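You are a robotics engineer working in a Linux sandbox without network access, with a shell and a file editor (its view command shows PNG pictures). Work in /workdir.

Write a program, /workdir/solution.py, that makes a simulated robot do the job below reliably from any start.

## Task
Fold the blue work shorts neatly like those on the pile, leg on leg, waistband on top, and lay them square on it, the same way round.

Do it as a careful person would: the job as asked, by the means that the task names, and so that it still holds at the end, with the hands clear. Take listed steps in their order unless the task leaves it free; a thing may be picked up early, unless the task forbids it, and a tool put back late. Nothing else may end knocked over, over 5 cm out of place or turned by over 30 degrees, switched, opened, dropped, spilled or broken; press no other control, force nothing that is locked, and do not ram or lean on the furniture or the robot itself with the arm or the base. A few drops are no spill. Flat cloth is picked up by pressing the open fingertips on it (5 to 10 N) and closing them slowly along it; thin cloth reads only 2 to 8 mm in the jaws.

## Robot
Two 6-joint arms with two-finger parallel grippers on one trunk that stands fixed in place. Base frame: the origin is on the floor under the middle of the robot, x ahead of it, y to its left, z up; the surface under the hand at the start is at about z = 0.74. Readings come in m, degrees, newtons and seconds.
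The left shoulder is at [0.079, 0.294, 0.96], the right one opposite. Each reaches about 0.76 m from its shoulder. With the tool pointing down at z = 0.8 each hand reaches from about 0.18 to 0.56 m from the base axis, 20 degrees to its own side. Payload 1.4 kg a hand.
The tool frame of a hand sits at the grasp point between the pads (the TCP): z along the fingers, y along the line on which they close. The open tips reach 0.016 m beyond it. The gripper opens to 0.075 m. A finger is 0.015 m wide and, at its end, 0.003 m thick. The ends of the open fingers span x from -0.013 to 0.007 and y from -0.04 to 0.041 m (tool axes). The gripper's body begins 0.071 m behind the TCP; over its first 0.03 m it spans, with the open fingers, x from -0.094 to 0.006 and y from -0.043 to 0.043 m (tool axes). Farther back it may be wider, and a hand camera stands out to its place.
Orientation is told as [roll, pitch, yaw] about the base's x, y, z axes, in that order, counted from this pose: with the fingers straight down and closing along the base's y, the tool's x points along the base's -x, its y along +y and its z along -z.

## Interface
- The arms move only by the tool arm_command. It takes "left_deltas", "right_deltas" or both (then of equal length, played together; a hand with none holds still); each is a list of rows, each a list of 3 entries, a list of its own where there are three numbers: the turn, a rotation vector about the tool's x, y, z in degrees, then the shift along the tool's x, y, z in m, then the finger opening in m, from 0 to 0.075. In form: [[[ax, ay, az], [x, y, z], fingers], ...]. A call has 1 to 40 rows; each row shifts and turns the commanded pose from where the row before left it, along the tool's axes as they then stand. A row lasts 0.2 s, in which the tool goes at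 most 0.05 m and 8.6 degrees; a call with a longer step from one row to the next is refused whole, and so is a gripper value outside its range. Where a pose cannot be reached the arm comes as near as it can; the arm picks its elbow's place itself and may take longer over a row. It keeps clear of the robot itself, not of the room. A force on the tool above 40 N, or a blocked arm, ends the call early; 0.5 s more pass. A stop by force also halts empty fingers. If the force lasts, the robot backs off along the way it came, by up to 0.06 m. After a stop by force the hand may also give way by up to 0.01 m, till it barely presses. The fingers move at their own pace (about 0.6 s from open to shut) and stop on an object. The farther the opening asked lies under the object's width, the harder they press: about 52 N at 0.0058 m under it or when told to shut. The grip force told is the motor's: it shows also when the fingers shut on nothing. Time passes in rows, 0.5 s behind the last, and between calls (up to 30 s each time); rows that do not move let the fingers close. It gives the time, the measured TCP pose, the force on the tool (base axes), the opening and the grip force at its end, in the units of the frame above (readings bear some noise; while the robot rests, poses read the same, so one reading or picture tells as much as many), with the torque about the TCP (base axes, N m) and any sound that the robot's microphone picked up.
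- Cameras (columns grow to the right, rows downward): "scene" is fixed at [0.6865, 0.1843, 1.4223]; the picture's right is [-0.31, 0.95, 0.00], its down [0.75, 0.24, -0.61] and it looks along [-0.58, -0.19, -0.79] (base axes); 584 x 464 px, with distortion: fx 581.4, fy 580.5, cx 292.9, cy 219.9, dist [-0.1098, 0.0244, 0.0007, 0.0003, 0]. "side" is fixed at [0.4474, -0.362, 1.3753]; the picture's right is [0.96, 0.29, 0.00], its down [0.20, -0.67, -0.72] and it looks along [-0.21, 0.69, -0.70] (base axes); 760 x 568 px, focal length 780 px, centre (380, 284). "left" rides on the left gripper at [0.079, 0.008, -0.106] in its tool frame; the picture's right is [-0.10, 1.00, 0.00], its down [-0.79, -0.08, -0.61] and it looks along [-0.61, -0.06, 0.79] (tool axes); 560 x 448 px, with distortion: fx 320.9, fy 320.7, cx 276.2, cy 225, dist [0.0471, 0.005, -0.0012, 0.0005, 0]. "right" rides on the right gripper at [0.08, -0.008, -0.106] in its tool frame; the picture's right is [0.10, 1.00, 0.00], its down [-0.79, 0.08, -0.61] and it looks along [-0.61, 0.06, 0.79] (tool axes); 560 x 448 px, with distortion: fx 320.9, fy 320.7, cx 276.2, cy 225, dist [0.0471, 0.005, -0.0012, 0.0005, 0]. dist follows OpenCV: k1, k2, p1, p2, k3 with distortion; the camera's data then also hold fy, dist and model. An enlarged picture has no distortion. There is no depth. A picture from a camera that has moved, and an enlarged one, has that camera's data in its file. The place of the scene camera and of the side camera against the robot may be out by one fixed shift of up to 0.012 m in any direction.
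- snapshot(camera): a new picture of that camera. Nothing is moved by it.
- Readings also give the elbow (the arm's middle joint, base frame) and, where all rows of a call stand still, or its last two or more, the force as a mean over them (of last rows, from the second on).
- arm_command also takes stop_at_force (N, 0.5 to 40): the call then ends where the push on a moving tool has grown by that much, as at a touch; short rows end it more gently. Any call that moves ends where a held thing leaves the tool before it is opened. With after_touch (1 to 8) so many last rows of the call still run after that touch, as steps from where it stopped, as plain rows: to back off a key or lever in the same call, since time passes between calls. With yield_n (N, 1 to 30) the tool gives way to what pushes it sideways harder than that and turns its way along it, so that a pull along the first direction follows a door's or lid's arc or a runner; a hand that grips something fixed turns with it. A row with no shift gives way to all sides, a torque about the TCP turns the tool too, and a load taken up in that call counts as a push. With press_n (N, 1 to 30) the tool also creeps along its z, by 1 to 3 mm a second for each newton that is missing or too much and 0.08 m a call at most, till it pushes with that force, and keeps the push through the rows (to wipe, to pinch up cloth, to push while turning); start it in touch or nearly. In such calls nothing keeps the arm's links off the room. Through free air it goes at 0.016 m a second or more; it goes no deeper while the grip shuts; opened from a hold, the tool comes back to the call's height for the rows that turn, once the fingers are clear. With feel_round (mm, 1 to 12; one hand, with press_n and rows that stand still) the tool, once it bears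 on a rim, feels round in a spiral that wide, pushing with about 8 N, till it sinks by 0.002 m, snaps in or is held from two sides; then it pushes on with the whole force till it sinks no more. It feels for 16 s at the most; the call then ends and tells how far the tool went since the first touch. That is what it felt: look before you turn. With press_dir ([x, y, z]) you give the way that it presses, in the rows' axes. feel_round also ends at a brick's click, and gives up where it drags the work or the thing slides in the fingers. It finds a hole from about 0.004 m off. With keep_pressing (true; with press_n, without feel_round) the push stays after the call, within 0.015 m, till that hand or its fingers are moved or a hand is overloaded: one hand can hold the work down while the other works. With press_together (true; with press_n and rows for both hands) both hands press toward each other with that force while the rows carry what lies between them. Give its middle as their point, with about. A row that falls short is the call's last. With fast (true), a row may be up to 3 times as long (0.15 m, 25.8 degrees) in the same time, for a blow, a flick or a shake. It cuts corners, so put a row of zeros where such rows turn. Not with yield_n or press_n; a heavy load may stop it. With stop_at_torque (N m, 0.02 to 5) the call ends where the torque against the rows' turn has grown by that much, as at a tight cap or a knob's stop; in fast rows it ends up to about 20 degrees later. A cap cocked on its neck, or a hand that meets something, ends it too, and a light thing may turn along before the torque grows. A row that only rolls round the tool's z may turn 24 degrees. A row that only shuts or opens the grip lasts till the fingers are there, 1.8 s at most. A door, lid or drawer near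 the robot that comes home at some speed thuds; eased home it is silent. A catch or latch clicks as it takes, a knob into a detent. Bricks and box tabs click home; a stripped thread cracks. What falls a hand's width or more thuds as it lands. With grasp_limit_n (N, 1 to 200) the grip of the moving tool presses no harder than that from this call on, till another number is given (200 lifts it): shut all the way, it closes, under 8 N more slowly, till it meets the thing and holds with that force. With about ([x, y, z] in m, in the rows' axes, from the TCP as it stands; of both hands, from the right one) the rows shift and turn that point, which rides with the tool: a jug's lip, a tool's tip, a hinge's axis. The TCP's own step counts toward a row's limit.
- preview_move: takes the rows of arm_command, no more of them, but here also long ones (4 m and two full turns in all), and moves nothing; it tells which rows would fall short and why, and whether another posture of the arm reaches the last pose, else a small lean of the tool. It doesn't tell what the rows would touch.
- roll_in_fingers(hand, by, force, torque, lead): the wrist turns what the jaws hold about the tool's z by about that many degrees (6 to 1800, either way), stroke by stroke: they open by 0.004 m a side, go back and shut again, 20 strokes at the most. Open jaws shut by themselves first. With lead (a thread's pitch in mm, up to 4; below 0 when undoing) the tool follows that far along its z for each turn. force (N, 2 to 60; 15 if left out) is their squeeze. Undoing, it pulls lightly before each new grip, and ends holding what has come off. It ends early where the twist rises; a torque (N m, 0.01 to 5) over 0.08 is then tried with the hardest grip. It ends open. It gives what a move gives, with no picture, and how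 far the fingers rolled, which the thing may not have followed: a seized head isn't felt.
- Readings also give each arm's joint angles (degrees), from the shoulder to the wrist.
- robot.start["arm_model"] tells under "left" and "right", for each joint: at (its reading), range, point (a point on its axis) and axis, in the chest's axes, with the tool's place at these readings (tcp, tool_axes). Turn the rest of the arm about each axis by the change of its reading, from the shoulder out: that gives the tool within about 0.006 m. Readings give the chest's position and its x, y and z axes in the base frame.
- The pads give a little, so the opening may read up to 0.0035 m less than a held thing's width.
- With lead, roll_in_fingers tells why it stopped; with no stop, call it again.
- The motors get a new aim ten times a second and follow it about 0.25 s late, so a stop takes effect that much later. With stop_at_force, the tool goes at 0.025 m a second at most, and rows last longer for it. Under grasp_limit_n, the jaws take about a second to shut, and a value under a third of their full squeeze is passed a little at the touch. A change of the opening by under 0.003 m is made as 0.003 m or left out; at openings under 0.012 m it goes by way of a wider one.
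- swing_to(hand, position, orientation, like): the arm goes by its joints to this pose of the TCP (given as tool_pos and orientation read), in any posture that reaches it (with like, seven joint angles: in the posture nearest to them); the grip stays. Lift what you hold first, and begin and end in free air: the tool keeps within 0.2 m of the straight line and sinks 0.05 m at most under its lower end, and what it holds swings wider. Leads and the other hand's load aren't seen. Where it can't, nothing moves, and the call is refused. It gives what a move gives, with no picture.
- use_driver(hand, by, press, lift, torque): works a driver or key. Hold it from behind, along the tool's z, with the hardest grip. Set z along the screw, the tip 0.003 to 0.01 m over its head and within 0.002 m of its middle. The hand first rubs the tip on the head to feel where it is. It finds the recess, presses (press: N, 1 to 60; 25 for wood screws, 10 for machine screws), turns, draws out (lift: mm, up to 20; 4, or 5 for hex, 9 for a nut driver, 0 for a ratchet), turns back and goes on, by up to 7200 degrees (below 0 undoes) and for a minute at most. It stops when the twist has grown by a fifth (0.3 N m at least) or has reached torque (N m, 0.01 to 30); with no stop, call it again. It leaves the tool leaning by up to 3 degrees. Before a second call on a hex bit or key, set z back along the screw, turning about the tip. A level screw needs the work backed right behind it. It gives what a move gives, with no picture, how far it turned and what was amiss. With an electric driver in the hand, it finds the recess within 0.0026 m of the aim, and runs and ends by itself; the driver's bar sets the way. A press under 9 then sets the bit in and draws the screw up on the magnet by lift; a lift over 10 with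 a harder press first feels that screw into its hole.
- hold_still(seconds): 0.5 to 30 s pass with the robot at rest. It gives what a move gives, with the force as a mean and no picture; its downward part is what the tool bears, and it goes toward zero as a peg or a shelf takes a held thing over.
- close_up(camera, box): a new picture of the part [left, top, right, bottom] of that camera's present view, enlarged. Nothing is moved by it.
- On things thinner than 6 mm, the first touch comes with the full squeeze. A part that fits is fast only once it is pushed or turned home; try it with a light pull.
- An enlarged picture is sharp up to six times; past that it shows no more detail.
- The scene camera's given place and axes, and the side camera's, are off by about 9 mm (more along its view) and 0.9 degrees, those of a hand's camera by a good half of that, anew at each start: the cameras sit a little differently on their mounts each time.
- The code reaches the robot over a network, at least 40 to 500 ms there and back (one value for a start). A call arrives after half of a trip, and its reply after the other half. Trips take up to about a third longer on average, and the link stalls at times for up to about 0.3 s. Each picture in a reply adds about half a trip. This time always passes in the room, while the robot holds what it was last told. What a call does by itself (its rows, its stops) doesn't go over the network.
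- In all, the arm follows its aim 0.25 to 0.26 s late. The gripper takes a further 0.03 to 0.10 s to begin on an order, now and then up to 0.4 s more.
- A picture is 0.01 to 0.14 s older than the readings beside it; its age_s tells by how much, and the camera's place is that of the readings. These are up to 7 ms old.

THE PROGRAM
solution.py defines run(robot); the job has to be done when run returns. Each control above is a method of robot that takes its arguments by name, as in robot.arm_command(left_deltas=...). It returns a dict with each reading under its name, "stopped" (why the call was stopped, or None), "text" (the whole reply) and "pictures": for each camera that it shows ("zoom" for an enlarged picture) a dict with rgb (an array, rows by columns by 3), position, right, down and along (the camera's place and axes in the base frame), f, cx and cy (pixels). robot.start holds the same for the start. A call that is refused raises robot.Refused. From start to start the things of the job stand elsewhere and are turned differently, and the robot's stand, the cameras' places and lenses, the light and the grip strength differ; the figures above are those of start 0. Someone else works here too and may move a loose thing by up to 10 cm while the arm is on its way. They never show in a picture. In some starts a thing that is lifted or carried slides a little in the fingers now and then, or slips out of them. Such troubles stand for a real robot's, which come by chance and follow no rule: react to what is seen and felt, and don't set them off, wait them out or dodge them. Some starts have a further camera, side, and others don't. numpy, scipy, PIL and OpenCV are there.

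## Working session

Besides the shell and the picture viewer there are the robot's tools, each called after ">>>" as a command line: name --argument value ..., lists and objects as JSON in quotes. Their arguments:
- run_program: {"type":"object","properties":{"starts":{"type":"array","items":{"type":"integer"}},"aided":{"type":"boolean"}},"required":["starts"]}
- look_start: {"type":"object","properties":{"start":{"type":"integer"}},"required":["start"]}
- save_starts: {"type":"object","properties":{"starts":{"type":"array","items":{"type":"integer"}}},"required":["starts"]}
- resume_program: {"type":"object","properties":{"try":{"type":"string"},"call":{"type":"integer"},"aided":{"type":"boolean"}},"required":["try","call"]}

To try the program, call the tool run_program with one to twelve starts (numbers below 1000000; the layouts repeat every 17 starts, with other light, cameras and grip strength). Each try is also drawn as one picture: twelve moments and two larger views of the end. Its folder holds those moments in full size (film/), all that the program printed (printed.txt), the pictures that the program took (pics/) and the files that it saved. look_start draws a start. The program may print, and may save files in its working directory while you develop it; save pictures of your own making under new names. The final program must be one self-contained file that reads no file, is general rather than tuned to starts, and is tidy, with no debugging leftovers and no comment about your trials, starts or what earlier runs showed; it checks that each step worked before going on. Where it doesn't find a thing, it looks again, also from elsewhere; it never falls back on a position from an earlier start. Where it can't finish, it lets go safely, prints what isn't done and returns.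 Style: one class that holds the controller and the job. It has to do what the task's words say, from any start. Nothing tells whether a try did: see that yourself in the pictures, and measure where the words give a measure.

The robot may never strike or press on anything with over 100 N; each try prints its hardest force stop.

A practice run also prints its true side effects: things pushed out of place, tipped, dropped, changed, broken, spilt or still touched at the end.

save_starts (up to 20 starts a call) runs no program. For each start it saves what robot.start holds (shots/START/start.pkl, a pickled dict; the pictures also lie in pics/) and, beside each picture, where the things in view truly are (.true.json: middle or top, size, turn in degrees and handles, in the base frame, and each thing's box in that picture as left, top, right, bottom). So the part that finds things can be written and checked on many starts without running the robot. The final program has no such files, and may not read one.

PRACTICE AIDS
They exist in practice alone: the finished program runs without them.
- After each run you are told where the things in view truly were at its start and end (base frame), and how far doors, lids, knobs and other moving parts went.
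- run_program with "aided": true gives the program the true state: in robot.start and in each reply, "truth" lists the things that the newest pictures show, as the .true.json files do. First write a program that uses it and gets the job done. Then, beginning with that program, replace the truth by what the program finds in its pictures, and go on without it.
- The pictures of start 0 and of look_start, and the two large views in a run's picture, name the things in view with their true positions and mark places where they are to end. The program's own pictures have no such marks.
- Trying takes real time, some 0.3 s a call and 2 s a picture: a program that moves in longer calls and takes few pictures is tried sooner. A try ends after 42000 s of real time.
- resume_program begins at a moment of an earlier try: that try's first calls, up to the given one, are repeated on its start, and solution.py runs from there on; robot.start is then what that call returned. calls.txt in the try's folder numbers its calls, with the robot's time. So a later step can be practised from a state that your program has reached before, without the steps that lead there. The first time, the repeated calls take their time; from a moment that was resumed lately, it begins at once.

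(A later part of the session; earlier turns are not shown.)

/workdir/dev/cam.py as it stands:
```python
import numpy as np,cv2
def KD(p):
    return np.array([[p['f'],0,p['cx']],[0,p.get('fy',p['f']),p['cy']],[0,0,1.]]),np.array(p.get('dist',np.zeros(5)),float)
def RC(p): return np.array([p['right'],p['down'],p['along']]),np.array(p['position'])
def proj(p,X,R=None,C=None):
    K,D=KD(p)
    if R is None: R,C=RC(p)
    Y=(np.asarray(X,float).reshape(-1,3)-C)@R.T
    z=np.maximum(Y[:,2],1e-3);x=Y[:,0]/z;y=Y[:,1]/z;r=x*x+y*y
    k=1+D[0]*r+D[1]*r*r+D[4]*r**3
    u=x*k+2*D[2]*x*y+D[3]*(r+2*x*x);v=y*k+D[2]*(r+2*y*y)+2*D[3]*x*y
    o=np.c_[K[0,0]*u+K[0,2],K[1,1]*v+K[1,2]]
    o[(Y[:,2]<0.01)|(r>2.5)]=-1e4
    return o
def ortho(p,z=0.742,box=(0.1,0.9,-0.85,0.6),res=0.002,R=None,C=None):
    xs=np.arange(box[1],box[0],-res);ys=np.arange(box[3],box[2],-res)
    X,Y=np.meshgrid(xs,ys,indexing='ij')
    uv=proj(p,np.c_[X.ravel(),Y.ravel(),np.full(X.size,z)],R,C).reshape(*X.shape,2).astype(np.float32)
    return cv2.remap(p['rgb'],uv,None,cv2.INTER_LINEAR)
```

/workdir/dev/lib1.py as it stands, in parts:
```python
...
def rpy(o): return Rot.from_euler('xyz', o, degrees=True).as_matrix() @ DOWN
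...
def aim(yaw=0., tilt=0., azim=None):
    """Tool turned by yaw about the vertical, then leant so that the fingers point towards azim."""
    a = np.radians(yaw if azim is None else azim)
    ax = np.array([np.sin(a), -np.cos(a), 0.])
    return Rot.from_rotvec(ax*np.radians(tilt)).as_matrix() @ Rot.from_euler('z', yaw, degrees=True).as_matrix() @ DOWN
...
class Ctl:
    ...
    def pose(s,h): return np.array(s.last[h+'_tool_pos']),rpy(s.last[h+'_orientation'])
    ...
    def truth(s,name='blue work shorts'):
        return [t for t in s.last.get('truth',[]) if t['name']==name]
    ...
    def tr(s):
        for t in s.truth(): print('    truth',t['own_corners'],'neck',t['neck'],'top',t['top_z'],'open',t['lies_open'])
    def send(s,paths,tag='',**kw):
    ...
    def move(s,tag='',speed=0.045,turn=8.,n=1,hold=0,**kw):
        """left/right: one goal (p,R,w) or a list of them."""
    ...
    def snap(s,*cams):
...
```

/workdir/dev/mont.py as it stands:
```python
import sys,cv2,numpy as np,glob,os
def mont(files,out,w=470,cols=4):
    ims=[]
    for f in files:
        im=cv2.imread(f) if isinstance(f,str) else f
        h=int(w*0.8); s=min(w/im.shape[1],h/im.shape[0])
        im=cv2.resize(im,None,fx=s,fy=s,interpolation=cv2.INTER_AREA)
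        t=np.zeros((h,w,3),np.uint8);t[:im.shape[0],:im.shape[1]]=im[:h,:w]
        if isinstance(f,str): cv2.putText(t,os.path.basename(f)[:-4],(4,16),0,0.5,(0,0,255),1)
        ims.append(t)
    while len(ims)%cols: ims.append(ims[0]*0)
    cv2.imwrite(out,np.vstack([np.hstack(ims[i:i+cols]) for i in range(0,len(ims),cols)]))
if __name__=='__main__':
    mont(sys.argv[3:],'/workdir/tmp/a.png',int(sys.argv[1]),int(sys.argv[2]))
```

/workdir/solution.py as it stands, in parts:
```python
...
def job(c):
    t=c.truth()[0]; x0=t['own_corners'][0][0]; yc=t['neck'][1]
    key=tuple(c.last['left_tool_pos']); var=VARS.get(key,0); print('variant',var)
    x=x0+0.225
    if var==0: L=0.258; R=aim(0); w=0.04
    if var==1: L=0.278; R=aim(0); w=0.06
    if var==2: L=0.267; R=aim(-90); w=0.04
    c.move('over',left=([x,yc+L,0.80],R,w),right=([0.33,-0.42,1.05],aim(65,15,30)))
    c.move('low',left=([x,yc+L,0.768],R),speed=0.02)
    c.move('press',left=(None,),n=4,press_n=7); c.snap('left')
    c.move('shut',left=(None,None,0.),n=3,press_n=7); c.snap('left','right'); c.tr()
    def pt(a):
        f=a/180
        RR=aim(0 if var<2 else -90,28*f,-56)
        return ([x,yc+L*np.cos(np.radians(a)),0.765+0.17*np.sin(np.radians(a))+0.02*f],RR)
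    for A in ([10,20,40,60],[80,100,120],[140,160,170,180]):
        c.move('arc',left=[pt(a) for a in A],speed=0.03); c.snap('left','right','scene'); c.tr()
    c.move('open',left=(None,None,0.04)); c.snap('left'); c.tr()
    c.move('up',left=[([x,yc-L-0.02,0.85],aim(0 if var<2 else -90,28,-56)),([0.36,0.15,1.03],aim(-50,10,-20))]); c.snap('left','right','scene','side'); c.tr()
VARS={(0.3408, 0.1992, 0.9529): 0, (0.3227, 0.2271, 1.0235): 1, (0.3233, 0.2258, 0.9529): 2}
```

>>> run_program --starts '[0,5,7]' --aided true

```text
start 0: the program ran to its end; ended at 19 s after 26 calls; force stops 0; side effects: none; picture: runs/004_start0/film.png
truly, at the start (base frame, m): blue work shorts middle [0.433, 0.09, 0.743], its own corners (two of the hem, then the upper outer ends) [[0.195, 0.407, 0.746], [0.195, -0.227, 0.746], [0.675, -0.108, 0.747], [0.674, 0.285, 0.751]], the middle of its top edge [0.675, 0.09, 0.742], 100% lying open; yellow duster middle [0.342, 0.558, 0.756], its own corners [[0.371, 0.53, 0.743], [0.343, 0.424, 0.741], [0.267, 0.576, 0.766], [0.403, 0.657, 0.741]], 28% lying open; folded blue shorts middle [0.419, -0.413, 0.764], turned -84.0 degrees; folded blue shorts middle [0.424, -0.407, 0.748], turned -87.0 degrees
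truly, at the end (base frame, m): blue work shorts middle [0.433, 0.09, 0.742], its own corners (two of the hem, then the upper outer ends) [[0.196, 0.408, 0.743], [0.195, -0.228, 0.744], [0.675, -0.109, 0.745], [0.674, 0.286, 0.75]], the middle of its top edge [0.675, 0.09, 0.742], 100% lying open; folded blue shorts middle [0.419, -0.413, 0.764], turned -84.0 degrees; folded blue shorts middle [0.424, -0.407, 0.748], turned -87.0 degrees
variant 0
#1 over t=2.4 wall=6 l [0.4192, 0.3475, 0.8014] [0.0, 0.1, 0.3] F [-5.7, -0.4, 0.4] w 0.04 0.0 
#1 over t=2.4 wall=6 r [0.3299, -0.4199, 1.0495] [-8.8, -11.9, 65.5] F [-3.6, 1.7, -2.9] w 0.075 0.0 
#2 low t=3.4 wall=8 l [0.4211, 0.3477, 0.768] [0.0, 0.0, 0.1] F [0.7, -0.3, 0.8] w 0.04 0.0 
#3 press t=4.8 wall=32 l [0.4209, 0.3478, 0.7573] [0.0, 0.1, 0.1] F [-1.1, -0.2, 6.6] w 0.04 0.1 
    snap ('left',) wall=34
#5 shut t=6.6 wall=90 l [0.4203, 0.3499, 0.7566] [0.7, 0.2, -0.4] F [-2.6, 0.2, 9.9] w 0.0 41.1 
    snap ('left', 'right') wall=98
    truth [[0.197, 0.408, 0.744], [0.195, -0.228, 0.745], [0.675, -0.109, 0.745], [0.674, 0.286, 0.75]] neck [0.675, 0.09, 0.742] top 0.757 open 1.0
#8 arc t=7.8 wall=122 l [0.4202, 0.3397, 0.801] [-2.2, -1.2, 0.1] F [-0.4, 0.6, -2.9] w 0.0 40.1 stopped in row 3 (left hand): the held thing left the tool; the commanded pose is now the measured one
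    snap ('left', 'right', 'scene') wall=126
    truth [[0.196, 0.408, 0.743], [0.195, -0.228, 0.744], [0.675, -0.109, 0.745], [0.674, 0.286, 0.75]] neck [0.675, 0.09, 0.742] top 0.757 open 1.0
#12 arc t=11.8 wall=135 l [0.4195, -0.0384, 0.9273] [-15.8, -10.3, 1.4] F [-6.6, 4.6, -2.5] w 0.0 39.7 
    snap ('left', 'right', 'scene') wall=139
    truth [[0.196, 0.408, 0.743], [0.195, -0.228, 0.744], [0.675, -0.109, 0.745], [0.674, 0.286, 0.75]] neck [0.675, 0.09, 0.742] top 0.757 open 1.0
#16 arc t=14.2 wall=144 l [0.4215, -0.1683, 0.7853] [-23.6, -15.3, 3.0] F [0.2, -0.1, 1.4] w 0.0 39.8 
    snap ('left', 'right', 'scene') wall=148
    truth [[0.196, 0.408, 0.743], [0.195, -0.228, 0.744], [0.675, -0.109, 0.745], [0.674, 0.286, 0.75]] neck [0.675, 0.09, 0.742] top 0.757 open 1.0
#20 open t=15.5 wall=150 l [0.4216, -0.1681, 0.7852] [-23.6, -15.3, 3.0] F [1.0, 0.4, 1.8] w 0.04 0.1 
    snap ('left',) wall=151
    truth [[0.196, 0.408, 0.743], [0.195, -0.228, 0.744], [0.675, -0.109, 0.745], [0.674, 0.286, 0.75]] neck [0.675, 0.09, 0.742] top 0.757 open 1.0
#22 up t=18.3 wall=158 l [0.3584, 0.1483, 1.0263] [4.5, -8.7, -49.9] F [-3.1, 1.5, -3.5] w 0.04 0.1 
    snap ('left', 'right', 'scene', 'side') wall=163
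    truth [[0.196, 0.408, 0.743], [0.195, -0.228, 0.744], [0.675, -0.109, 0.745], [0.674, 0.286, 0.75]] neck [0.675, 0.09, 0.742] top 0.757 open 1.0

start 5: the program ran to its end; ended at 24 s after 21 calls; force stops 0; side effects: work shorts is still touched; picture: runs/004_start5/film.png
truly, at the start (base frame, m): blue work shorts middle [0.433, 0.09, 0.743], its own corners (two of the hem, then the upper outer ends) [[0.195, 0.407, 0.746], [0.195, -0.227, 0.746], [0.675, -0.108, 0.747], [0.674, 0.285, 0.751]], the middle of its top edge [0.675, 0.09, 0.742], 100% lying open; folded blue shorts middle [0.342, -0.403, 0.764], turned -84.0 degrees; folded blue shorts middle [0.347, -0.396, 0.748], turned -87.0 degrees; yellow duster middle [0.342, 0.558, 0.756], its own corners [[0.371, 0.53, 0.743], [0.343, 0.424, 0.741], [0.267, 0.576, 0.766], [0.403, 0.657, 0.741]], 28% lying open
truly, at the end (base frame, m): blue work shorts middle [0.44, -0.034, 0.748], its own corners (two of the hem, then the upper outer ends) [[0.445, 0.025, 0.753], [0.201, -0.218, 0.746], [0.67, -0.094, 0.747], [0.527, 0.036, 0.761]], the middle of its top edge [0.671, 0.089, 0.758], 49% lying open; folded blue shorts middle [0.347, -0.396, 0.748], turned -87.0 degrees; folded blue shorts middle [0.342, -0.403, 0.764], turned -84.0 degrees
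variant 1
#1 over t=3.0 wall=6 l [0.4202, 0.3684, 0.7999] [0.2, 0.0, 0.2] F [0.2, 0.6, 1.9] w 0.059 0.1 
#1 over t=3.0 wall=6 r [0.3292, -0.4206, 1.0497] [-9.1, -12.0, 65.6] F [-1.7, 1.3, -2.3] w 0.0751 0.0 
#2 low t=4.0 wall=9 l [0.4208, 0.3681, 0.7688] [0.0, -0.2, -0.1] F [0.5, 0.3, 0.2] w 0.059 0.1 
#3 press t=5.5 wall=26 l [0.4211, 0.3687, 0.7565] [0.0, -0.1, -0.1] F [-0.4, -0.1, 2.4] w 0.059 0.1 
    snap ('left',) wall=31
#5 shut t=12.5 wall=214 l [0.4171, 0.365, 0.7558] [-0.8, 0.8, -0.2] F [0.2, 0.7, 9.2] w 0.0025 10.3 
    snap ('left', 'right') wall=224
    truth [[0.199, 0.413, 0.742], [0.201, -0.218, 0.747], [0.67, -0.094, 0.748], [0.669, 0.299, 0.748]] neck [0.673, 0.102, 0.742] top 0.757 open 1.0
#8 arc t=15.5 wall=271 l [0.4205, 0.2302, 0.911] [-6.7, -6.0, -0.2] F [1.9, 0.6, -2.5] w 0.0025 10.4 
    snap ('left', 'right', 'scene') wall=283
    truth [[0.363, 0.341, 0.741], [0.201, -0.218, 0.746], [0.67, -0.094, 0.748], [0.649, 0.283, 0.794]] neck [0.672, 0.102, 0.742] top 0.907 open 0.82
#12 arc t=19.1 wall=332 l [0.4213, -0.0489, 0.9298] [-15.6, -10.3, 1.6] F [-5.7, 5.4, -2.7] w 0.0025 10.4 
    snap ('left', 'right', 'scene') wall=343
    truth [[0.443, 0.08, 0.752], [0.201, -0.218, 0.746], [0.67, -0.094, 0.748], [0.52, 0.104, 0.766]] neck [0.671, 0.101, 0.746] top 0.921 open 0.53
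#16 arc t=22.2 wall=386 l [0.4212, -0.1865, 0.7828] [-23.2, -15.2, 3.2] F [8.2, -8.7, -1.4] w 0.0027 11.3 
    snap ('left', 'right', 'scene') wall=401
    truth [[0.445, 0.024, 0.754], [0.201, -0.218, 0.746], [0.67, -0.094, 0.747], [0.527, 0.036, 0.762]] neck [0.671, 0.089, 0.758] top 0.78 open 0.49
#20 open t=24.0 wall=424 l [0.4209, -0.1875, 0.7826] [-23.4, -15.4, 3.2] F [5.8, -6.7, -2.0] w 0.0398 0.2 
    snap ('left',) wall=429
    truth [[0.445, 0.025, 0.753], [0.201, -0.218, 0.746], [0.67, -0.094, 0.747], [0.527, 0.036, 0.761]] neck [0.671, 0.089, 0.758] top 0.78 open 0.49
UNREACHABLE up left 1 [ 0.42  -0.208  0.85 ] 0.008
ERR reach

start 7: the program ran to its end; ended at 23 s after 21 calls; force stops 0; side effects: work shorts is still touched; picture: runs/004_start7/film.png
truly, at the start (base frame, m): blue work shorts middle [0.433, 0.09, 0.743], its own corners (two of the hem, then the upper outer ends) [[0.195, 0.407, 0.746], [0.195, -0.227, 0.746], [0.675, -0.108, 0.747], [0.674, 0.285, 0.751]], the middle of its top edge [0.675, 0.09, 0.742], 100% lying open; folded blue shorts middle [0.407, -0.406, 0.764], turned -89.0 degrees; folded blue shorts middle [0.412, -0.4, 0.748], turned -91.0 degrees; yellow duster middle [0.342, 0.558, 0.756], its own corners [[0.371, 0.53, 0.743], [0.343, 0.424, 0.741], [0.268, 0.576, 0.766], [0.403, 0.657, 0.741]], 28% lying open
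truly, at the end (base frame, m): blue work shorts middle [0.442, -0.046, 0.749], its own corners (two of the hem, then the upper outer ends) [[0.407, 0.009, 0.767], [0.197, -0.227, 0.744], [0.675, -0.103, 0.745], [0.518, 0.034, 0.764]], the middle of its top edge [0.666, 0.077, 0.763], 48% lying open; folded blue shorts middle [0.412, -0.4, 0.748], turned -91.0 degrees; folded blue shorts middle [0.407, -0.406, 0.764], turned -89.0 degrees
variant 2
#1 over t=3.1 wall=6 l [0.4188, 0.3565, 0.8009] [-0.1, 0.1, -89.6] F [-1.2, -0.8, 1.8] w 0.0397 0.1 
#1 over t=3.1 wall=6 r [0.3304, -0.4211, 1.0497] [-8.8, -12.0, 65.6] F [-3.5, 2.9, -3.4] w 0.075 0.1 
#2 low t=4.1 wall=13 l [0.4203, 0.3565, 0.7678] [-0.1, 0.1, -90.0] F [-1.8, 0.4, 2.8] w 0.0397 0.0 
#3 press t=5.5 wall=44 l [0.4199, 0.3565, 0.758] [-0.2, 0.1, -90.0] F [-0.8, -0.1, 6.3] w 0.0397 0.1 
    snap ('left',) wall=50
#5 shut t=12.1 wall=229 l [0.4166, 0.3576, 0.7575] [-0.8, 0.2, -90.1] F [-3.5, -1.5, 10.5] w 0.0029 7.7 
    snap ('left', 'right') wall=239
    truth [[0.216, 0.421, 0.746], [0.197, -0.227, 0.745], [0.674, -0.103, 0.745], [0.667, 0.292, 0.749]] neck [0.671, 0.097, 0.742] top 0.757 open 1.0
#8 arc t=15.1 wall=288 l [0.4207, 0.2244, 0.9125] [6.3, -7.7, -91.0] F [-0.4, -0.1, -3.0] w 0.0029 6.8 
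    snap ('left', 'right', 'scene') wall=297
    truth [[0.391, 0.354, 0.749], [0.197, -0.227, 0.744], [0.675, -0.102, 0.745], [0.61, 0.277, 0.746]] neck [0.671, 0.097, 0.742] top 0.909 open 0.82
#12 arc t=18.4 wall=341 l [0.4195, -0.0428, 0.9306] [10.3, -15.2, -91.4] F [-5.1, 4.1, -2.8] w 0.0029 6.8 
    snap ('left', 'right', 'scene') wall=352
    truth [[0.401, 0.089, 0.764], [0.197, -0.227, 0.744], [0.674, -0.103, 0.745], [0.512, 0.086, 0.763]] neck [0.668, 0.089, 0.756] top 0.924 open 0.54
#16 arc t=21.3 wall=398 l [0.4223, -0.1785, 0.7868] [16.6, -22.6, -93.2] F [-2.6, 5.0, 2.4] w 0.0029 7.5 
    snap ('left', 'right', 'scene') wall=412
    truth [[0.402, 0.007, 0.762], [0.197, -0.227, 0.744], [0.675, -0.103, 0.745], [0.518, 0.033, 0.765]] neck [0.666, 0.077, 0.763] top 0.782 open 0.48
#20 open t=23.2 wall=455 l [0.4213, -0.1769, 0.7845] [16.6, -22.3, -93.2] F [4.8, -6.0, -0.5] w 0.0398 0.0 
    snap ('left',) wall=459
    truth [[0.407, 0.009, 0.767], [0.197, -0.227, 0.744], [0.675, -0.103, 0.745], [0.518, 0.034, 0.764]] neck [0.666, 0.077, 0.763] top 0.782 open 0.48
UNREACHABLE up left 1 [ 0.42  -0.197  0.85 ] 0.008
ERR reach
```

```bash
cd /workdir; ls runs
```

```text
002_start1
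003_start0
004_start0
004_start5
004_start7
```

```bash
cd /workdir; python3 dev/mont.py 380 5 $(ls runs/004_start5/pics/*.png | grep -v /000_) runs/004_start0/pics/00[5-9]_left.png $(ls runs/004_start7/pics/*.png | grep -v /000_ | grep -v scene | tail -9)
```

```text
(no output)
```

View /workdir/tmp/a.png

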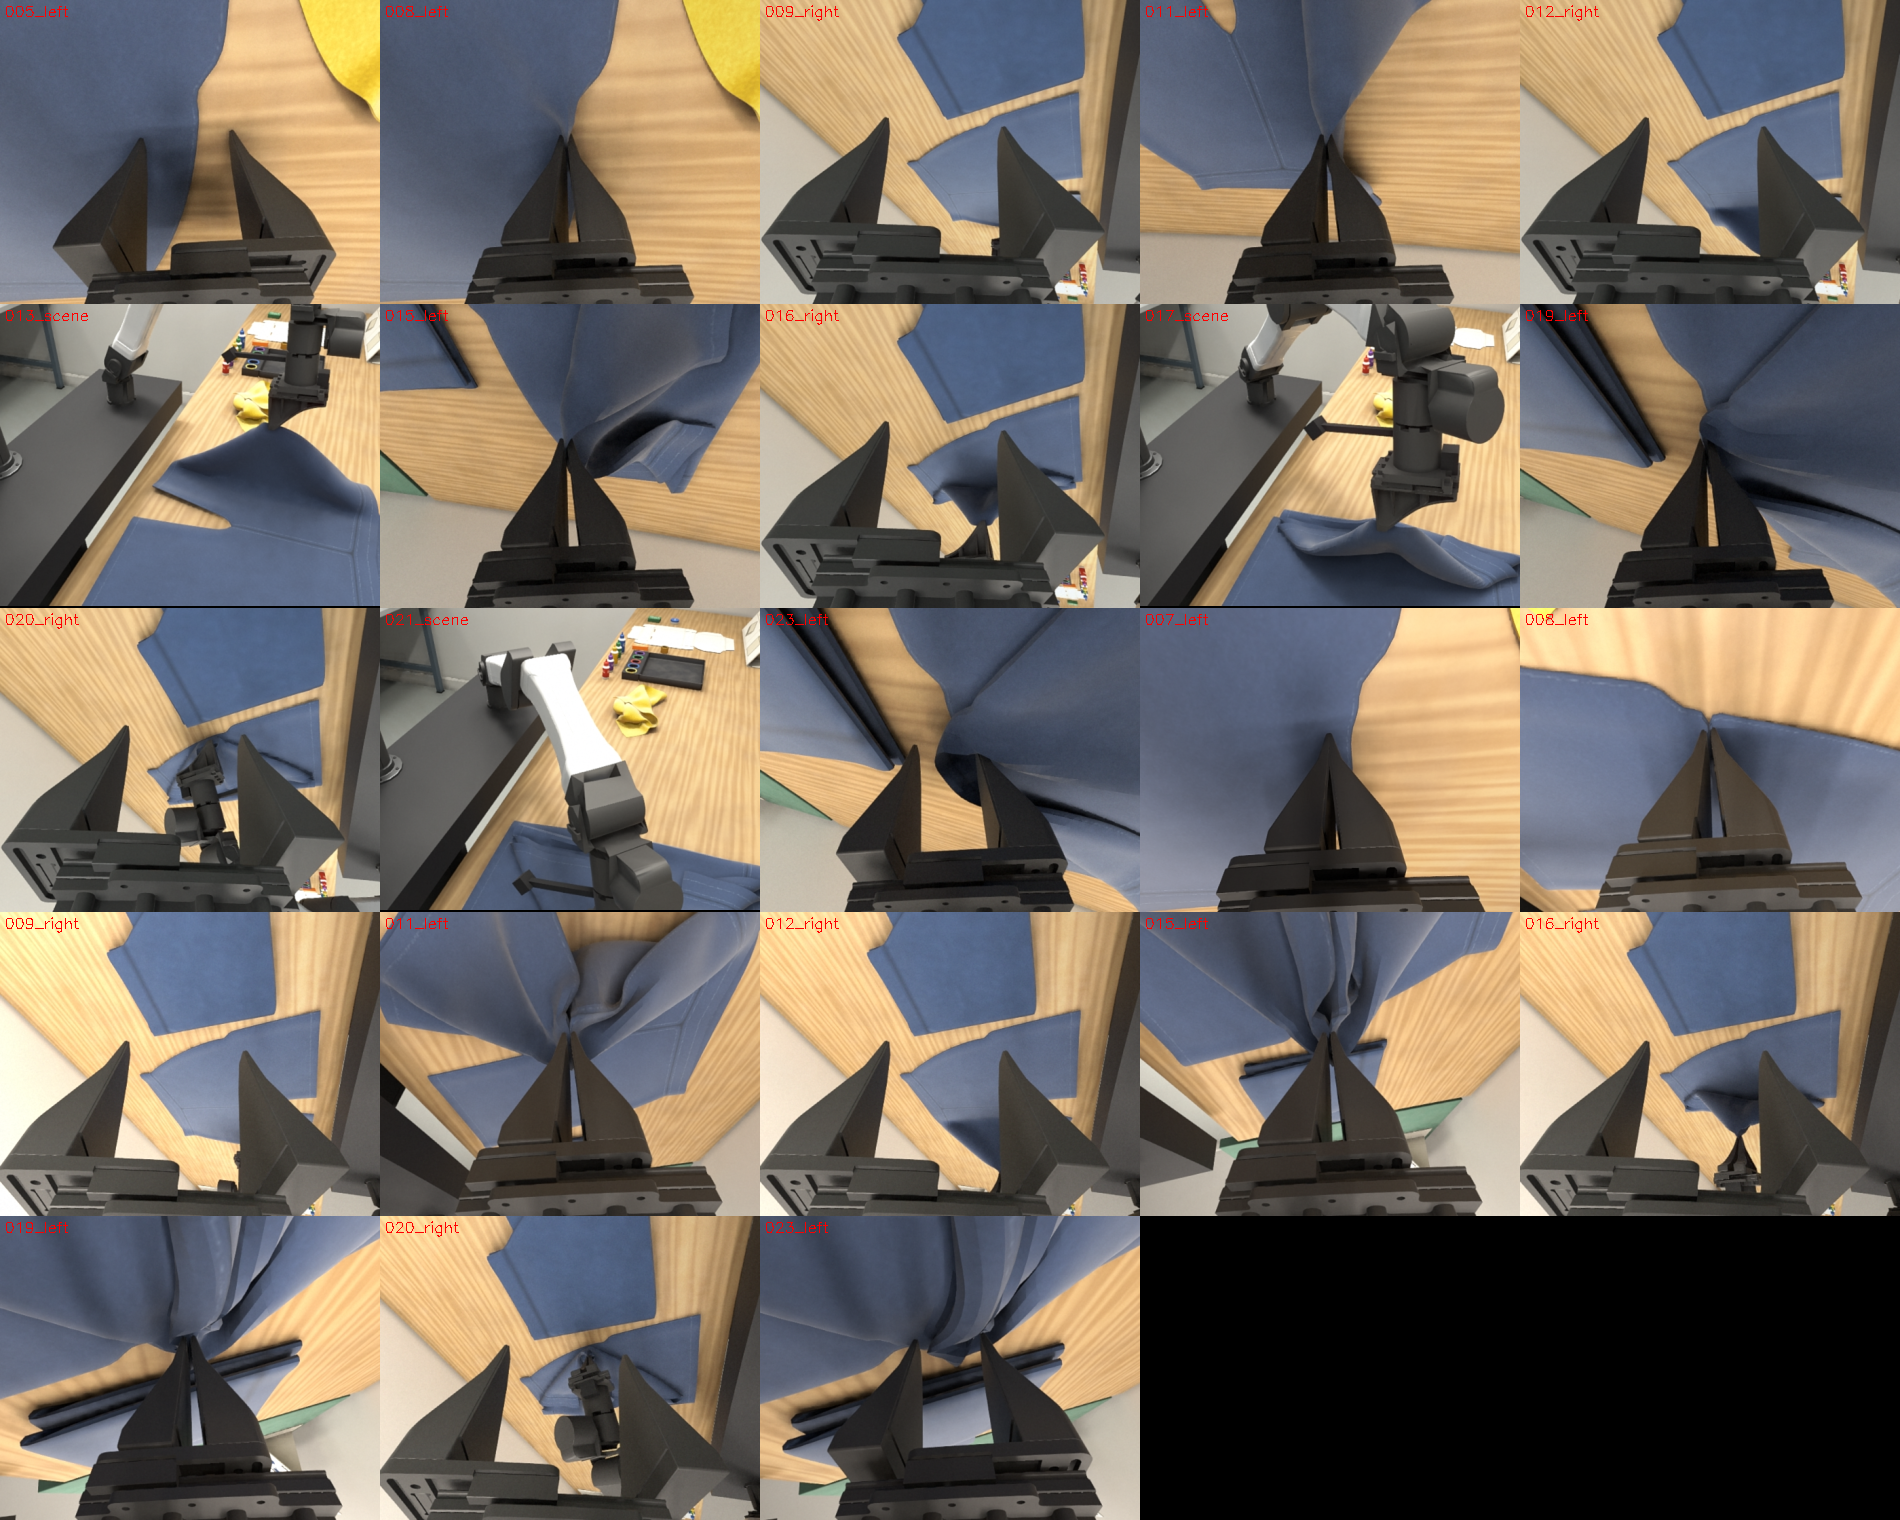

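```bash
cd /workdir; cat > tmp/t.py <<'E'
import sys;sys.path.insert(0,'dev')
from cam import *;from lib1 import *;import pickle
def tips(pic,p,R,w):
    im=cv2.GaussianBlur(pic['rgb'],(0,0),0.8).astype(float)
    out=[]
    for sg in(-1,1):
        X=p+R@[0.0,sg*(w/2+0.0015),0.016];uv=proj(pic,X)[0]
        u,v=np.round(uv).astype(int)
        sub=im[v-45:v+45,u-45:u+45]
        ch=(sub[...,2]-sub[...,0])/(sub[...,2]+sub[...,0]+10)
        m=((np.abs(ch)<0.12)&(sub.max(2)<110)).astype(np.uint8)
        m=cv2.morphologyEx(m,cv2.MORPH_OPEN,np.ones((3,3)))
        n,l,st,_=cv2.connectedComponentsWithStats(m)
        k=1+np.argmax(st[1:,4]);ys,xs=np.nonzero(l==k);top=ys.min()
        out.append((xs[ys<top+3].mean()+u-45-uv[0],top+v-45-uv[1]))
    return np.round(np.ravel(out),1)
for h in('left','right'):
  A=[]
  for s in range(17):
    d=pickle.load(open(f'shots/{s}/start.pkl','rb'));p=np.array(d[h+'_tool_pos']);R=rpy(d[h+'_orientation']);pic=d['pictures'][h]
    A.append(tips(pic,p,R,0.075))
    print(h,s,A[-1],pic['f'],pic['rgb'].shape,np.round(R.T@(pic['position']-p),4),np.round(R.T@pic['along'],3))
  print(np.median(A,0))
d=pickle.load(open('shots/2/start.pkl','rb'))
a=[ortho(pickle.load(open(f'shots/{s}/start.pkl','rb'))['pictures']['scene'],z=z,box=(-0.2,0.4,-0.5,0.5),res=0.002) for z in (0.74,0.85,0.9) for s in (2,8,6)]
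for o in a:
    for x in (0,0.1,0.2): cv2.line(o,(0,int((0.4-x)/.002)),(500,int((0.4-x)/.002)),(255,0,0),1)
cv2.imwrite('tmp/a.png',np.vstack([np.hstack(a[i:i+3]) for i in(0,3,6)])[:,:,::-1])
E
python3 tmp/t.py
```

```text
left 0 [ -4.3 -14.4   6.7 -15.4] 320.9 (448, 560, 3) [ 0.0792  0.0073 -0.1066] [-0.608 -0.06   0.792]
left 1 [ -2.6 -14.    3.6 -14.8] 320.9 (448, 560, 3) [ 0.0802  0.0078 -0.1068] [-0.609 -0.06   0.791]
left 2 [ -5.2 -26.1  13.1 -29. ] 320.9 (448, 560, 3) [ 0.0801  0.0082 -0.1066] [-0.609 -0.057  0.791]
left 3 [  5.  -22.1   3.9 -21.9] 320.9 (448, 560, 3) [ 0.0805  0.0086 -0.1061] [-0.609 -0.06   0.791]
left 4 [ 2.5 -7.1  2.8 -7.7] 320.9 (448, 560, 3) [ 0.0797  0.0071 -0.1061] [-0.611 -0.061  0.79 ]
left 5 [ 0.4 -4.1 -1.9 -2.7] 320.9 (448, 560, 3) [ 0.0802  0.0087 -0.1067] [-0.609 -0.06   0.791]
left 6 [2.6 3.3 8.3 3.6] 320.9 (448, 560, 3) [ 0.0799  0.0069 -0.1068] [-0.608 -0.059  0.792]
left 7 [ -2.2 -19.9   7.2 -23.9] 320.9 (448, 560, 3) [ 0.0788  0.0081 -0.1065] [-0.608 -0.061  0.791]
left 8 [  1.8 -11.3   7.6 -12.2] 320.9 (448, 560, 3) [ 0.0804  0.0079 -0.1067] [-0.609 -0.06   0.791]
left 9 [-13.3  -5.8   5.9  -4.8] 320.9 (448, 560, 3) [ 0.0793  0.0068 -0.1065] [-0.61 -0.06  0.79]
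left 10 [-15.2  -3.2  10.2  -4.1] 320.9 (448, 560, 3) [ 0.0796  0.0068 -0.107 ] [-0.609 -0.06   0.791]
left 11 [ 8.6  0.7 -0.2  0.9] 320.9 (448, 560, 3) [ 0.0794  0.0083 -0.1062] [-0.609 -0.059  0.791]
left 12 [-10.4 -11.4  -0.7 -13.1] 320.9 (448, 560, 3) [ 0.0783  0.0073 -0.1068] [-0.609 -0.061  0.791]
left 13 [-16.6 -16.6  -8.1 -16.5] 320.9 (448, 560, 3) [ 0.0793  0.0069 -0.1064] [-0.609 -0.061  0.791]
left 14 [  1.4 -13.7   0.3 -13.6] 320.9 (448, 560, 3) [ 0.0787  0.0077 -0.1066] [-0.608 -0.06   0.792]
left 15 [-10.9  -4.5  -7.9  -3.2] 320.9 (448, 560, 3) [ 0.0792  0.0081 -0.1068] [-0.61  -0.061  0.79 ]
left 16 [-5.3  0.6 -9.3  2.6] 320.9 (448, 560, 3) [ 0.0792  0.0069 -0.1066] [-0.608 -0.058  0.792]
[ -2.6 -11.3   3.6 -12.2]
right 0 [-22.9 -24.3  -4.9 -19.4] 320.9 (448, 560, 3) [ 0.0796 -0.0075 -0.1063] [-0.609  0.059  0.791]
right 1 [ -6.  -11.2   0.8 -10.2] 320.9 (448, 560, 3) [ 0.0791 -0.008  -0.1065] [-0.609  0.058  0.791]
right 2 [ 7.5  1.5 -5.7  2. ] 320.9 (448, 560, 3) [ 0.0772 -0.008  -0.1036] [-0.61   0.061  0.79 ]
right 3 [ -6.8 -12.7 -10.4 -12.6] 320.9 (448, 560, 3) [ 0.0795 -0.0084 -0.1066] [-0.609  0.06   0.791]
right 4 [ 17.  -14.6  31.7 -11.6] 320.9 (448, 560, 3) [ 0.079  -0.0075 -0.1064] [-0.61   0.058  0.79 ]
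right 5 [ -5.2 -18.1  -3.2 -19. ] 320.9 (448, 560, 3) [ 0.0795 -0.0083 -0.1063] [-0.609  0.058  0.791]
right 6 [ -3.2 -12.7   3.9 -13.8] 320.9 (448, 560, 3) [ 0.0794 -0.0072 -0.1064] [-0.609  0.06   0.791]
right 7 [-3.2 -2.8  1.  -2.1] 320.9 (448, 560, 3) [ 0.08   -0.0077 -0.1064] [-0.609  0.059  0.791]
right 8 [-3.4 -8.1  0.7 -6.3] 320.9 (448, 560, 3) [ 0.079  -0.0084 -0.1066] [-0.608  0.06   0.792]
right 9 [ 14.2 -11.7   8.9 -12.2] 320.9 (448, 560, 3) [ 0.0793 -0.0074 -0.1064] [-0.611  0.059  0.79 ]
right 10 [-5.5 -5.6 14.7 -2.8] 320.9 (448, 560, 3) [ 0.0796 -0.0074 -0.1066] [-0.61   0.059  0.791]
right 11 [ -8.1 -27.9  17.2 -22.2] 320.9 (448, 560, 3) [ 0.0796 -0.0083 -0.1065] [-0.609  0.06   0.791]
right 12 [-5.4 -4.3 -9.7 -6.4] 320.9 (448, 560, 3) [ 0.0798 -0.0076 -0.1063] [-0.61   0.059  0.791]
right 13 [ -4.7 -13.6   4.7 -12. ] 320.9 (448, 560, 3) [ 0.0793 -0.0074 -0.1064] [-0.608  0.06   0.792]
right 14 [ -5.5 -12.9   7.6 -12.9] 320.9 (448, 560, 3) [ 0.08   -0.0078 -0.1064] [-0.609  0.06   0.791]
right 15 [ -1.7 -17.    4.4 -17.1] 320.9 (448, 560, 3) [ 0.0801 -0.0078 -0.1067] [-0.61   0.059  0.79 ]
right 16 [ -3.9 -19.8  -1.3 -18. ] 320.9 (448, 560, 3) [ 0.0794 -0.0072 -0.1065] [-0.608  0.06   0.791]
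[ -4.7 -12.7   1.  -12.2]
```

View /workdir/tmp/a.png

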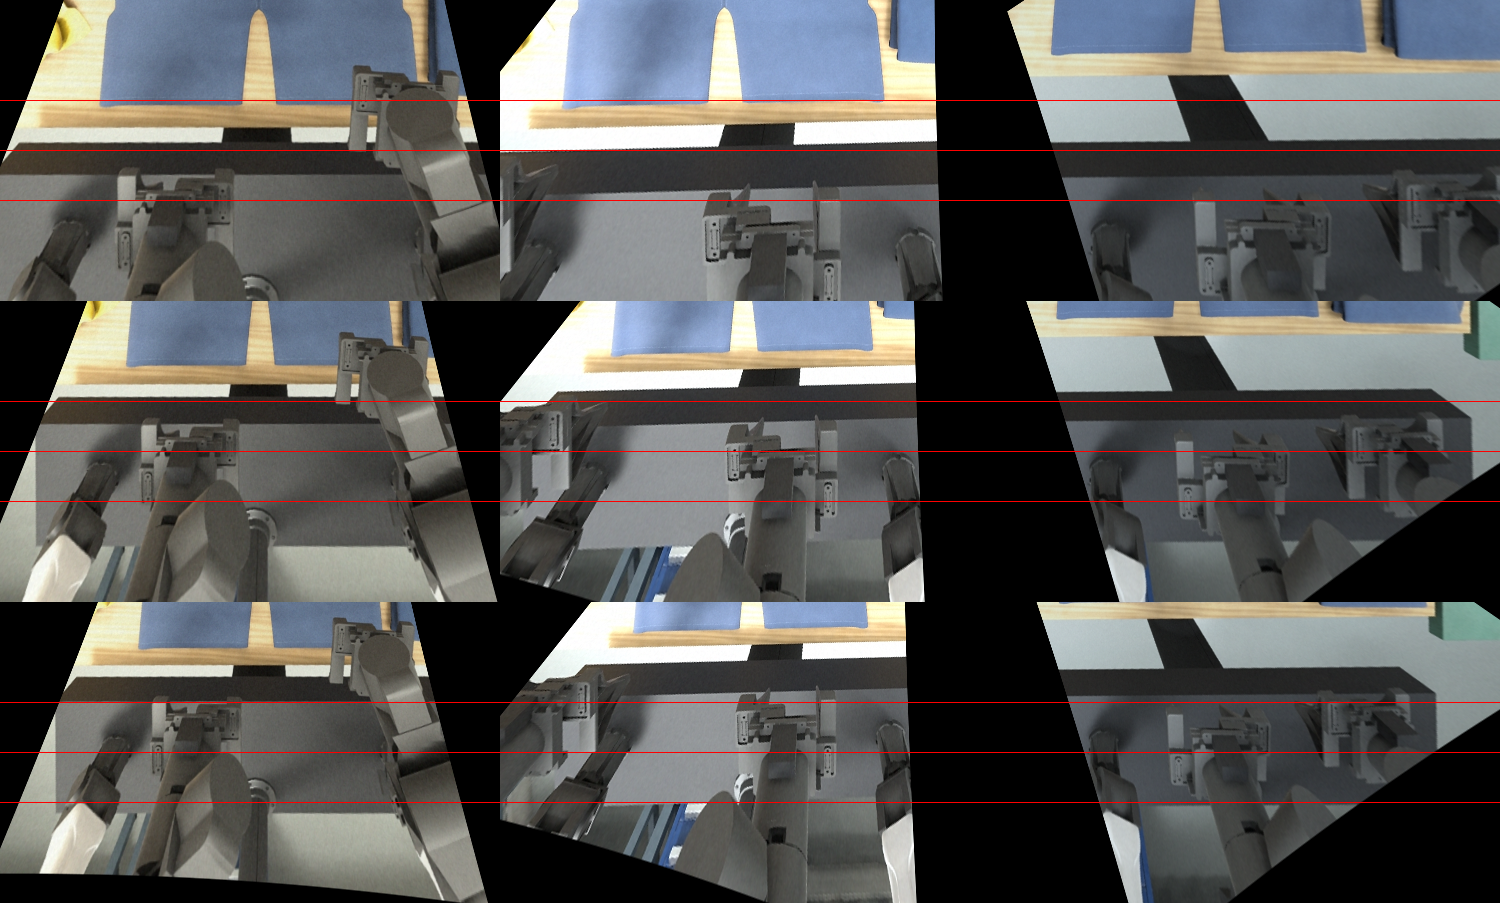

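>>> save_starts --starts '[17,22,24,34,39,41,51,56,58]'

```text
shots/17: start.pkl, pics/000_scene.true.json, pics/000_right.true.json, pics/000_left.true.json, pics/000_side.true.json
shots/22: start.pkl, pics/000_scene.true.json, pics/000_right.true.json, pics/000_left.true.json, pics/000_side.true.json
shots/24: start.pkl, pics/000_scene.true.json, pics/000_right.true.json, pics/000_left.true.json, pics/000_side.true.json
shots/34: start.pkl, pics/000_scene.true.json, pics/000_right.true.json, pics/000_left.true.json, pics/000_side.true.json
shots/39: start.pkl, pics/000_scene.true.json, pics/000_right.true.json, pics/000_left.true.json, pics/000_side.true.json
shots/41: start.pkl, pics/000_scene.true.json, pics/000_right.true.json, pics/000_left.true.json, pics/000_side.true.json
shots/51: start.pkl, pics/000_scene.true.json, pics/000_right.true.json, pics/000_left.true.json, pics/000_side.true.json
shots/56: start.pkl, pics/000_scene.true.json, pics/000_right.true.json, pics/000_left.true.json, pics/000_side.true.json
shots/58: start.pkl, pics/000_scene.true.json, pics/000_right.true.json, pics/000_left.true.json, pics/000_side.true.json
```

```bash
cd /workdir; cat > dev/vis1.py <<'E'
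def chroma(rgb):
    im=cv2.GaussianBlur(rgb,(0,0),0.8).astype(np.float32)
    return (im[...,2]-im[...,0])/(im[...,2]+im[...,0]+10),im.max(2)
def mount_shift(pic,p,R,w):
    ch,val=chroma(pic['rgb']);X=np.array([p+R@[0.007,sg*(w/2+0.0028),0.016] for sg in(-1,1)]);obs=[]
    for u,v in np.round(proj(pic,X)).astype(int):
        sl=np.s_[v-45:v+45,u-45:u+45]
        m=cv2.morphologyEx(((np.abs(ch[sl])<0.12)&(val[sl]<110)).astype(np.uint8),cv2.MORPH_OPEN,np.ones((3,3)))
        n,l,st,_=cv2.connectedComponentsWithStats(m);ys,xs=np.nonzero(l==1+np.argmax(st[1:,4]))
        obs.append((xs[ys<ys.min()+3].mean()+u-45,ys.min()+v-45))
    from scipy.optimize import least_squares
    Rc,C=RC(pic)
    return least_squares(lambda d:(proj(pic,X,Rc,C+R@d)-obs).ravel(),np.zeros(3),x_scale=0.001).x
def fixed(c,h,pic):
    p,R=c.pose(h);pic=dict(pic);pic['position']=pic['position']+R@c.mount[h];return pic
def calib(c):
    c.mount={h:mount_shift(c.r.start['pictures'][h],*c.pose(h),0.075) for h in('left','right')};print('mount',c.mount)
def tipat(p,R): return np.array(p,float)-R@[-0.003,0,0.016]
def fp(start): return tuple(np.round(start['pictures']['scene']['position'],4))+(round(float(start['pictures']['scene']['rgb'].mean()),0),)
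E
cat > dev/e3.py <<'E'
def close(c,hs,w0,step,press,tag):
    ws=list(np.arange(w0-step,0.011,-step))+[0.]
    paths={}
    for h in hs:
        p,R=c.pose(h)
        paths[h]=[(p+R@[0.0004*(k%2)*(w>0),0,0],R,w) for k,w in enumerate(ws)]
    c.send(paths,tag,press_n=press)
def job(c):
    calib(c)
    t=c.truth()[0]; x0=t['own_corners'][0][0]; yc=t['neck'][1]
    s,press,step,order=VARS[min(VARS,key=lambda k:np.abs(np.array(k)-fp(c.r.start)).sum())]; print('variant',s,press,step,order)
    RL=aim(0,35);RR=aim(0,-15);sl=0.43;wl=0.075 if order!='narrow' else 0.05
    c.move('over',left=(tipat([x0+sl,yc,0.80],RL),RL,wl),right=(tipat([x0+s,yc,0.80],RR),RR,0.075))
    c.move('low',left=(tipat([x0+sl,yc,0.756],RL),RL),right=(tipat([x0+s,yc,0.756],RR),RR),speed=0.02)
    pic=fixed(c,'right',c.snap('right')[0]); c.snap('left')
    ys=np.arange(yc-0.05,yc+0.05,0.0005)
    uv=proj(pic,np.c_[np.full(len(ys),x0+s-0.008),ys,np.full(len(ys),0.742)]).round().astype(int)
    g=ys[chroma(pic['rgb'])[0][uv[:,1],uv[:,0]]<-0.13];yg=(g.min()+g.max())/2;print('gap',g.min(),g.max())
    c.move('aim',left=(tipat([x0+sl,yc,0.749],RL),RL),right=(tipat([x0+s,yg,0.749],RR),RR),n=2)
    c.move('press',left=(None,),right=(None,),n=4,press_n=press); c.snap('left','right')
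    if order=='waist':
        close(c,['left'],wl,step,press,'shutL'); c.snap('right'); close(c,['right'],0.075,step,press,'shutR')
    elif order=='hem':
        close(c,['right'],0.075,step,press,'shutR'); close(c,['left'],wl,step,press,'shutL')
    else: close(c,['left','right'],0.075,step,press,'shut')
    c.snap('left','right'); c.tr()
    pl,pr=c.pose('left')[0],c.pose('right')[0]
    c.move('lift',left=(pl+[0,0,0.08],),right=(pr+[0,0,0.08],),speed=0.03); c.snap('left','right','scene'); c.tr()
    if c.last['stopped'] or min(c.last['left_grip_width'],c.last['right_grip_width'])<0.0005: return
    mid=np.array([0.47,0.09,0]);half=(sl-s)/2-0.005
    def both(m,z,phi,tl,tr_,az):
        d=np.array([np.cos(np.radians(phi)),np.sin(np.radians(phi)),0]);m=np.array([m[0],m[1],z])
        A=aim(phi,tl,az[0]);B=aim(phi,tr_,az[1])
        return (tipat(m+half*d,A),A),(tipat(m-half*d,B),B)
    P=[both((x0+(s+sl)/2,yc),0.92,0,35,0,(0,0)),both((0.45,yc-0.02),1.07,20,40,25,(0,10)),both((0.48,yc-0.02),1.085,45,35,30,(-20,0))]
    c.move('hang',left=[p[0] for p in P],right=[p[1] for p in P],speed=0.035); c.snap('left','right','scene','side'); c.tr()
    P=[both((0.43,yc+0.03),1.04,45,30,25,(-30,-20)),both((0.33,yc+0.1),0.90,50,20,10,(-40,-40))]
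    c.tr()
E
python3 - <<'E'
import pickle,numpy as np
def fp(start): return tuple(float(v) for v in np.round(start['pictures']['scene']['position'],4))+(round(float(start['pictures']['scene']['rgb'].mean()),0),)
S=[0,5,7,17,22,24,34,39,41,51,56,58]
V=[(0.07,7,0.004,'both'),(0.10,7,0.004,'both'),(0.13,7,0.004,'both'),(0.07,7,0.004,'waist'),(0.10,7,0.004,'waist'),(0.13,7,0.004,'waist'),
(0.07,7,0.004,'hem'),(0.10,7,0.004,'hem'),(0.13,7,0.004,'hem'),(0.10,4,0.004,'both'),(0.10,11,0.004,'both'),(0.10,7,0.008,'both')]
D={}
for s,v in zip(S,V):
    d=pickle.load(open(f'/workdir/shots/{s}/start.pkl','rb'));D[fp(d)]=v;print(s,fp(d),d['left_tool_pos'],list(d['pictures']),v)
open('/workdir/dev/e3.py','a').write('VARS='+repr(D)+'\n')
E
cat dev/lib1.py dev/cam.py dev/vis1.py dev/e3.py > solution.py; sed -i 's/g=ys\[chroma(pic\[.rgb.\])\[0\]\[uv\[:,1\],uv\[:,0\]\]<-0.13\]/g=np.array([yc])/' solution.py; python3 dev/fake.py 0 5 7 58| grep -E "ERR|UNRE|Error|hang|mount"; cat dev/lib1.py dev/cam.py dev/vis1.py dev/e3.py > solution.py
```

```text
0 (0.6865, 0.1843, 1.4223, 122.0) [0.3408, 0.1992, 0.9529] ['scene', 'right', 'left', 'side'] (0.07, 7, 0.004, 'both')
5 (0.4764, -0.3934, 1.2982, 114.0) [0.3227, 0.2271, 1.0235] ['scene', 'right', 'left', 'side'] (0.1, 7, 0.004, 'both')
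7 (0.7554, 0.3114, 1.3097, 120.0) [0.3233, 0.2258, 0.9529] ['scene', 'right', 'left', 'side'] (0.13, 7, 0.004, 'both')
17 (-0.023, 0.5121, 1.2325, 113.0) [0.3344, 0.2097, 0.9531] ['scene', 'right', 'left', 'side'] (0.07, 7, 0.004, 'waist')
22 (0.4973, 0.5384, 1.3523, 117.0) [0.31, 0.2462, 0.9896] ['scene', 'right', 'left', 'side'] (0.1, 7, 0.004, 'waist')
24 (0.6885, 0.1046, 1.4331, 137.0) [0.356, 0.2521, 0.953] ['scene', 'right', 'left', 'side'] (0.13, 7, 0.004, 'waist')
34 (0.7427, -0.1782, 1.327, 125.0) [0.3443, 0.1931, 0.9532] ['scene', 'right', 'left', 'side'] (0.07, 7, 0.004, 'hem')
39 (0.7045, 0.2307, 1.3984, 128.0) [0.3182, 0.2332, 0.9528] ['scene', 'right', 'left', 'side'] (0.1, 7, 0.004, 'hem')
41 (0.5171, -0.394, 1.2723, 102.0) [0.3165, 0.2352, 0.9531] ['scene', 'right', 'left', 'side'] (0.13, 7, 0.004, 'hem')
51 (0.5509, 0.4625, 1.3393, 133.0) [0.2908, 0.1636, 0.9965] ['scene', 'right', 'left', 'side'] (0.1, 4, 0.004, 'both')
56 (0.4915, -0.3277, 1.3856, 113.0) [0.2798, 0.1814, 1.0276] ['scene', 'right', 'left', 'side'] (0.1, 11, 0.004, 'both')
58 (0.7142, -0.0909, 1.3915, 131.0) [0.3402, 0.1996, 0.9529] ['scene', 'right', 'left', 'side'] (0.1, 7, 0.008, 'both')
mount {'left': array([-0.00025628, -0.00112769, -0.00063319]), 'right': array([-0.00462335,  0.00685766,  0.00188888])}
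UNREACHABLE hang left 5 [0.60454737 0.11329648 1.02082107] 0.006
ERR reach
mount {'left': array([ 0.00953907,  0.00063124, -0.00690801]), 'right': array([ 0.0023542 ,  0.00234001, -0.00818951])}
UNREACHABLE hang left 6 [0.59199841 0.11695773 1.05063285] 0.006
ERR reach
mount {'left': array([-0.00202965, -0.00190567, -0.0035704 ]), 'right': array([ 0.00689924,  0.0004882 , -0.00182504])}
UNREACHABLE over right 7 [0.32624333 0.09       0.81623127] 0.008
ERR reach
mount {'left': array([ 0.01086977, -0.00173244, -0.00361222]), 'right': array([-0.00329535,  0.00711458, -0.00144449])}
UNREACHABLE hang left 6 [0.59199841 0.11695773 1.05063285] 0.006
ERR reach
```

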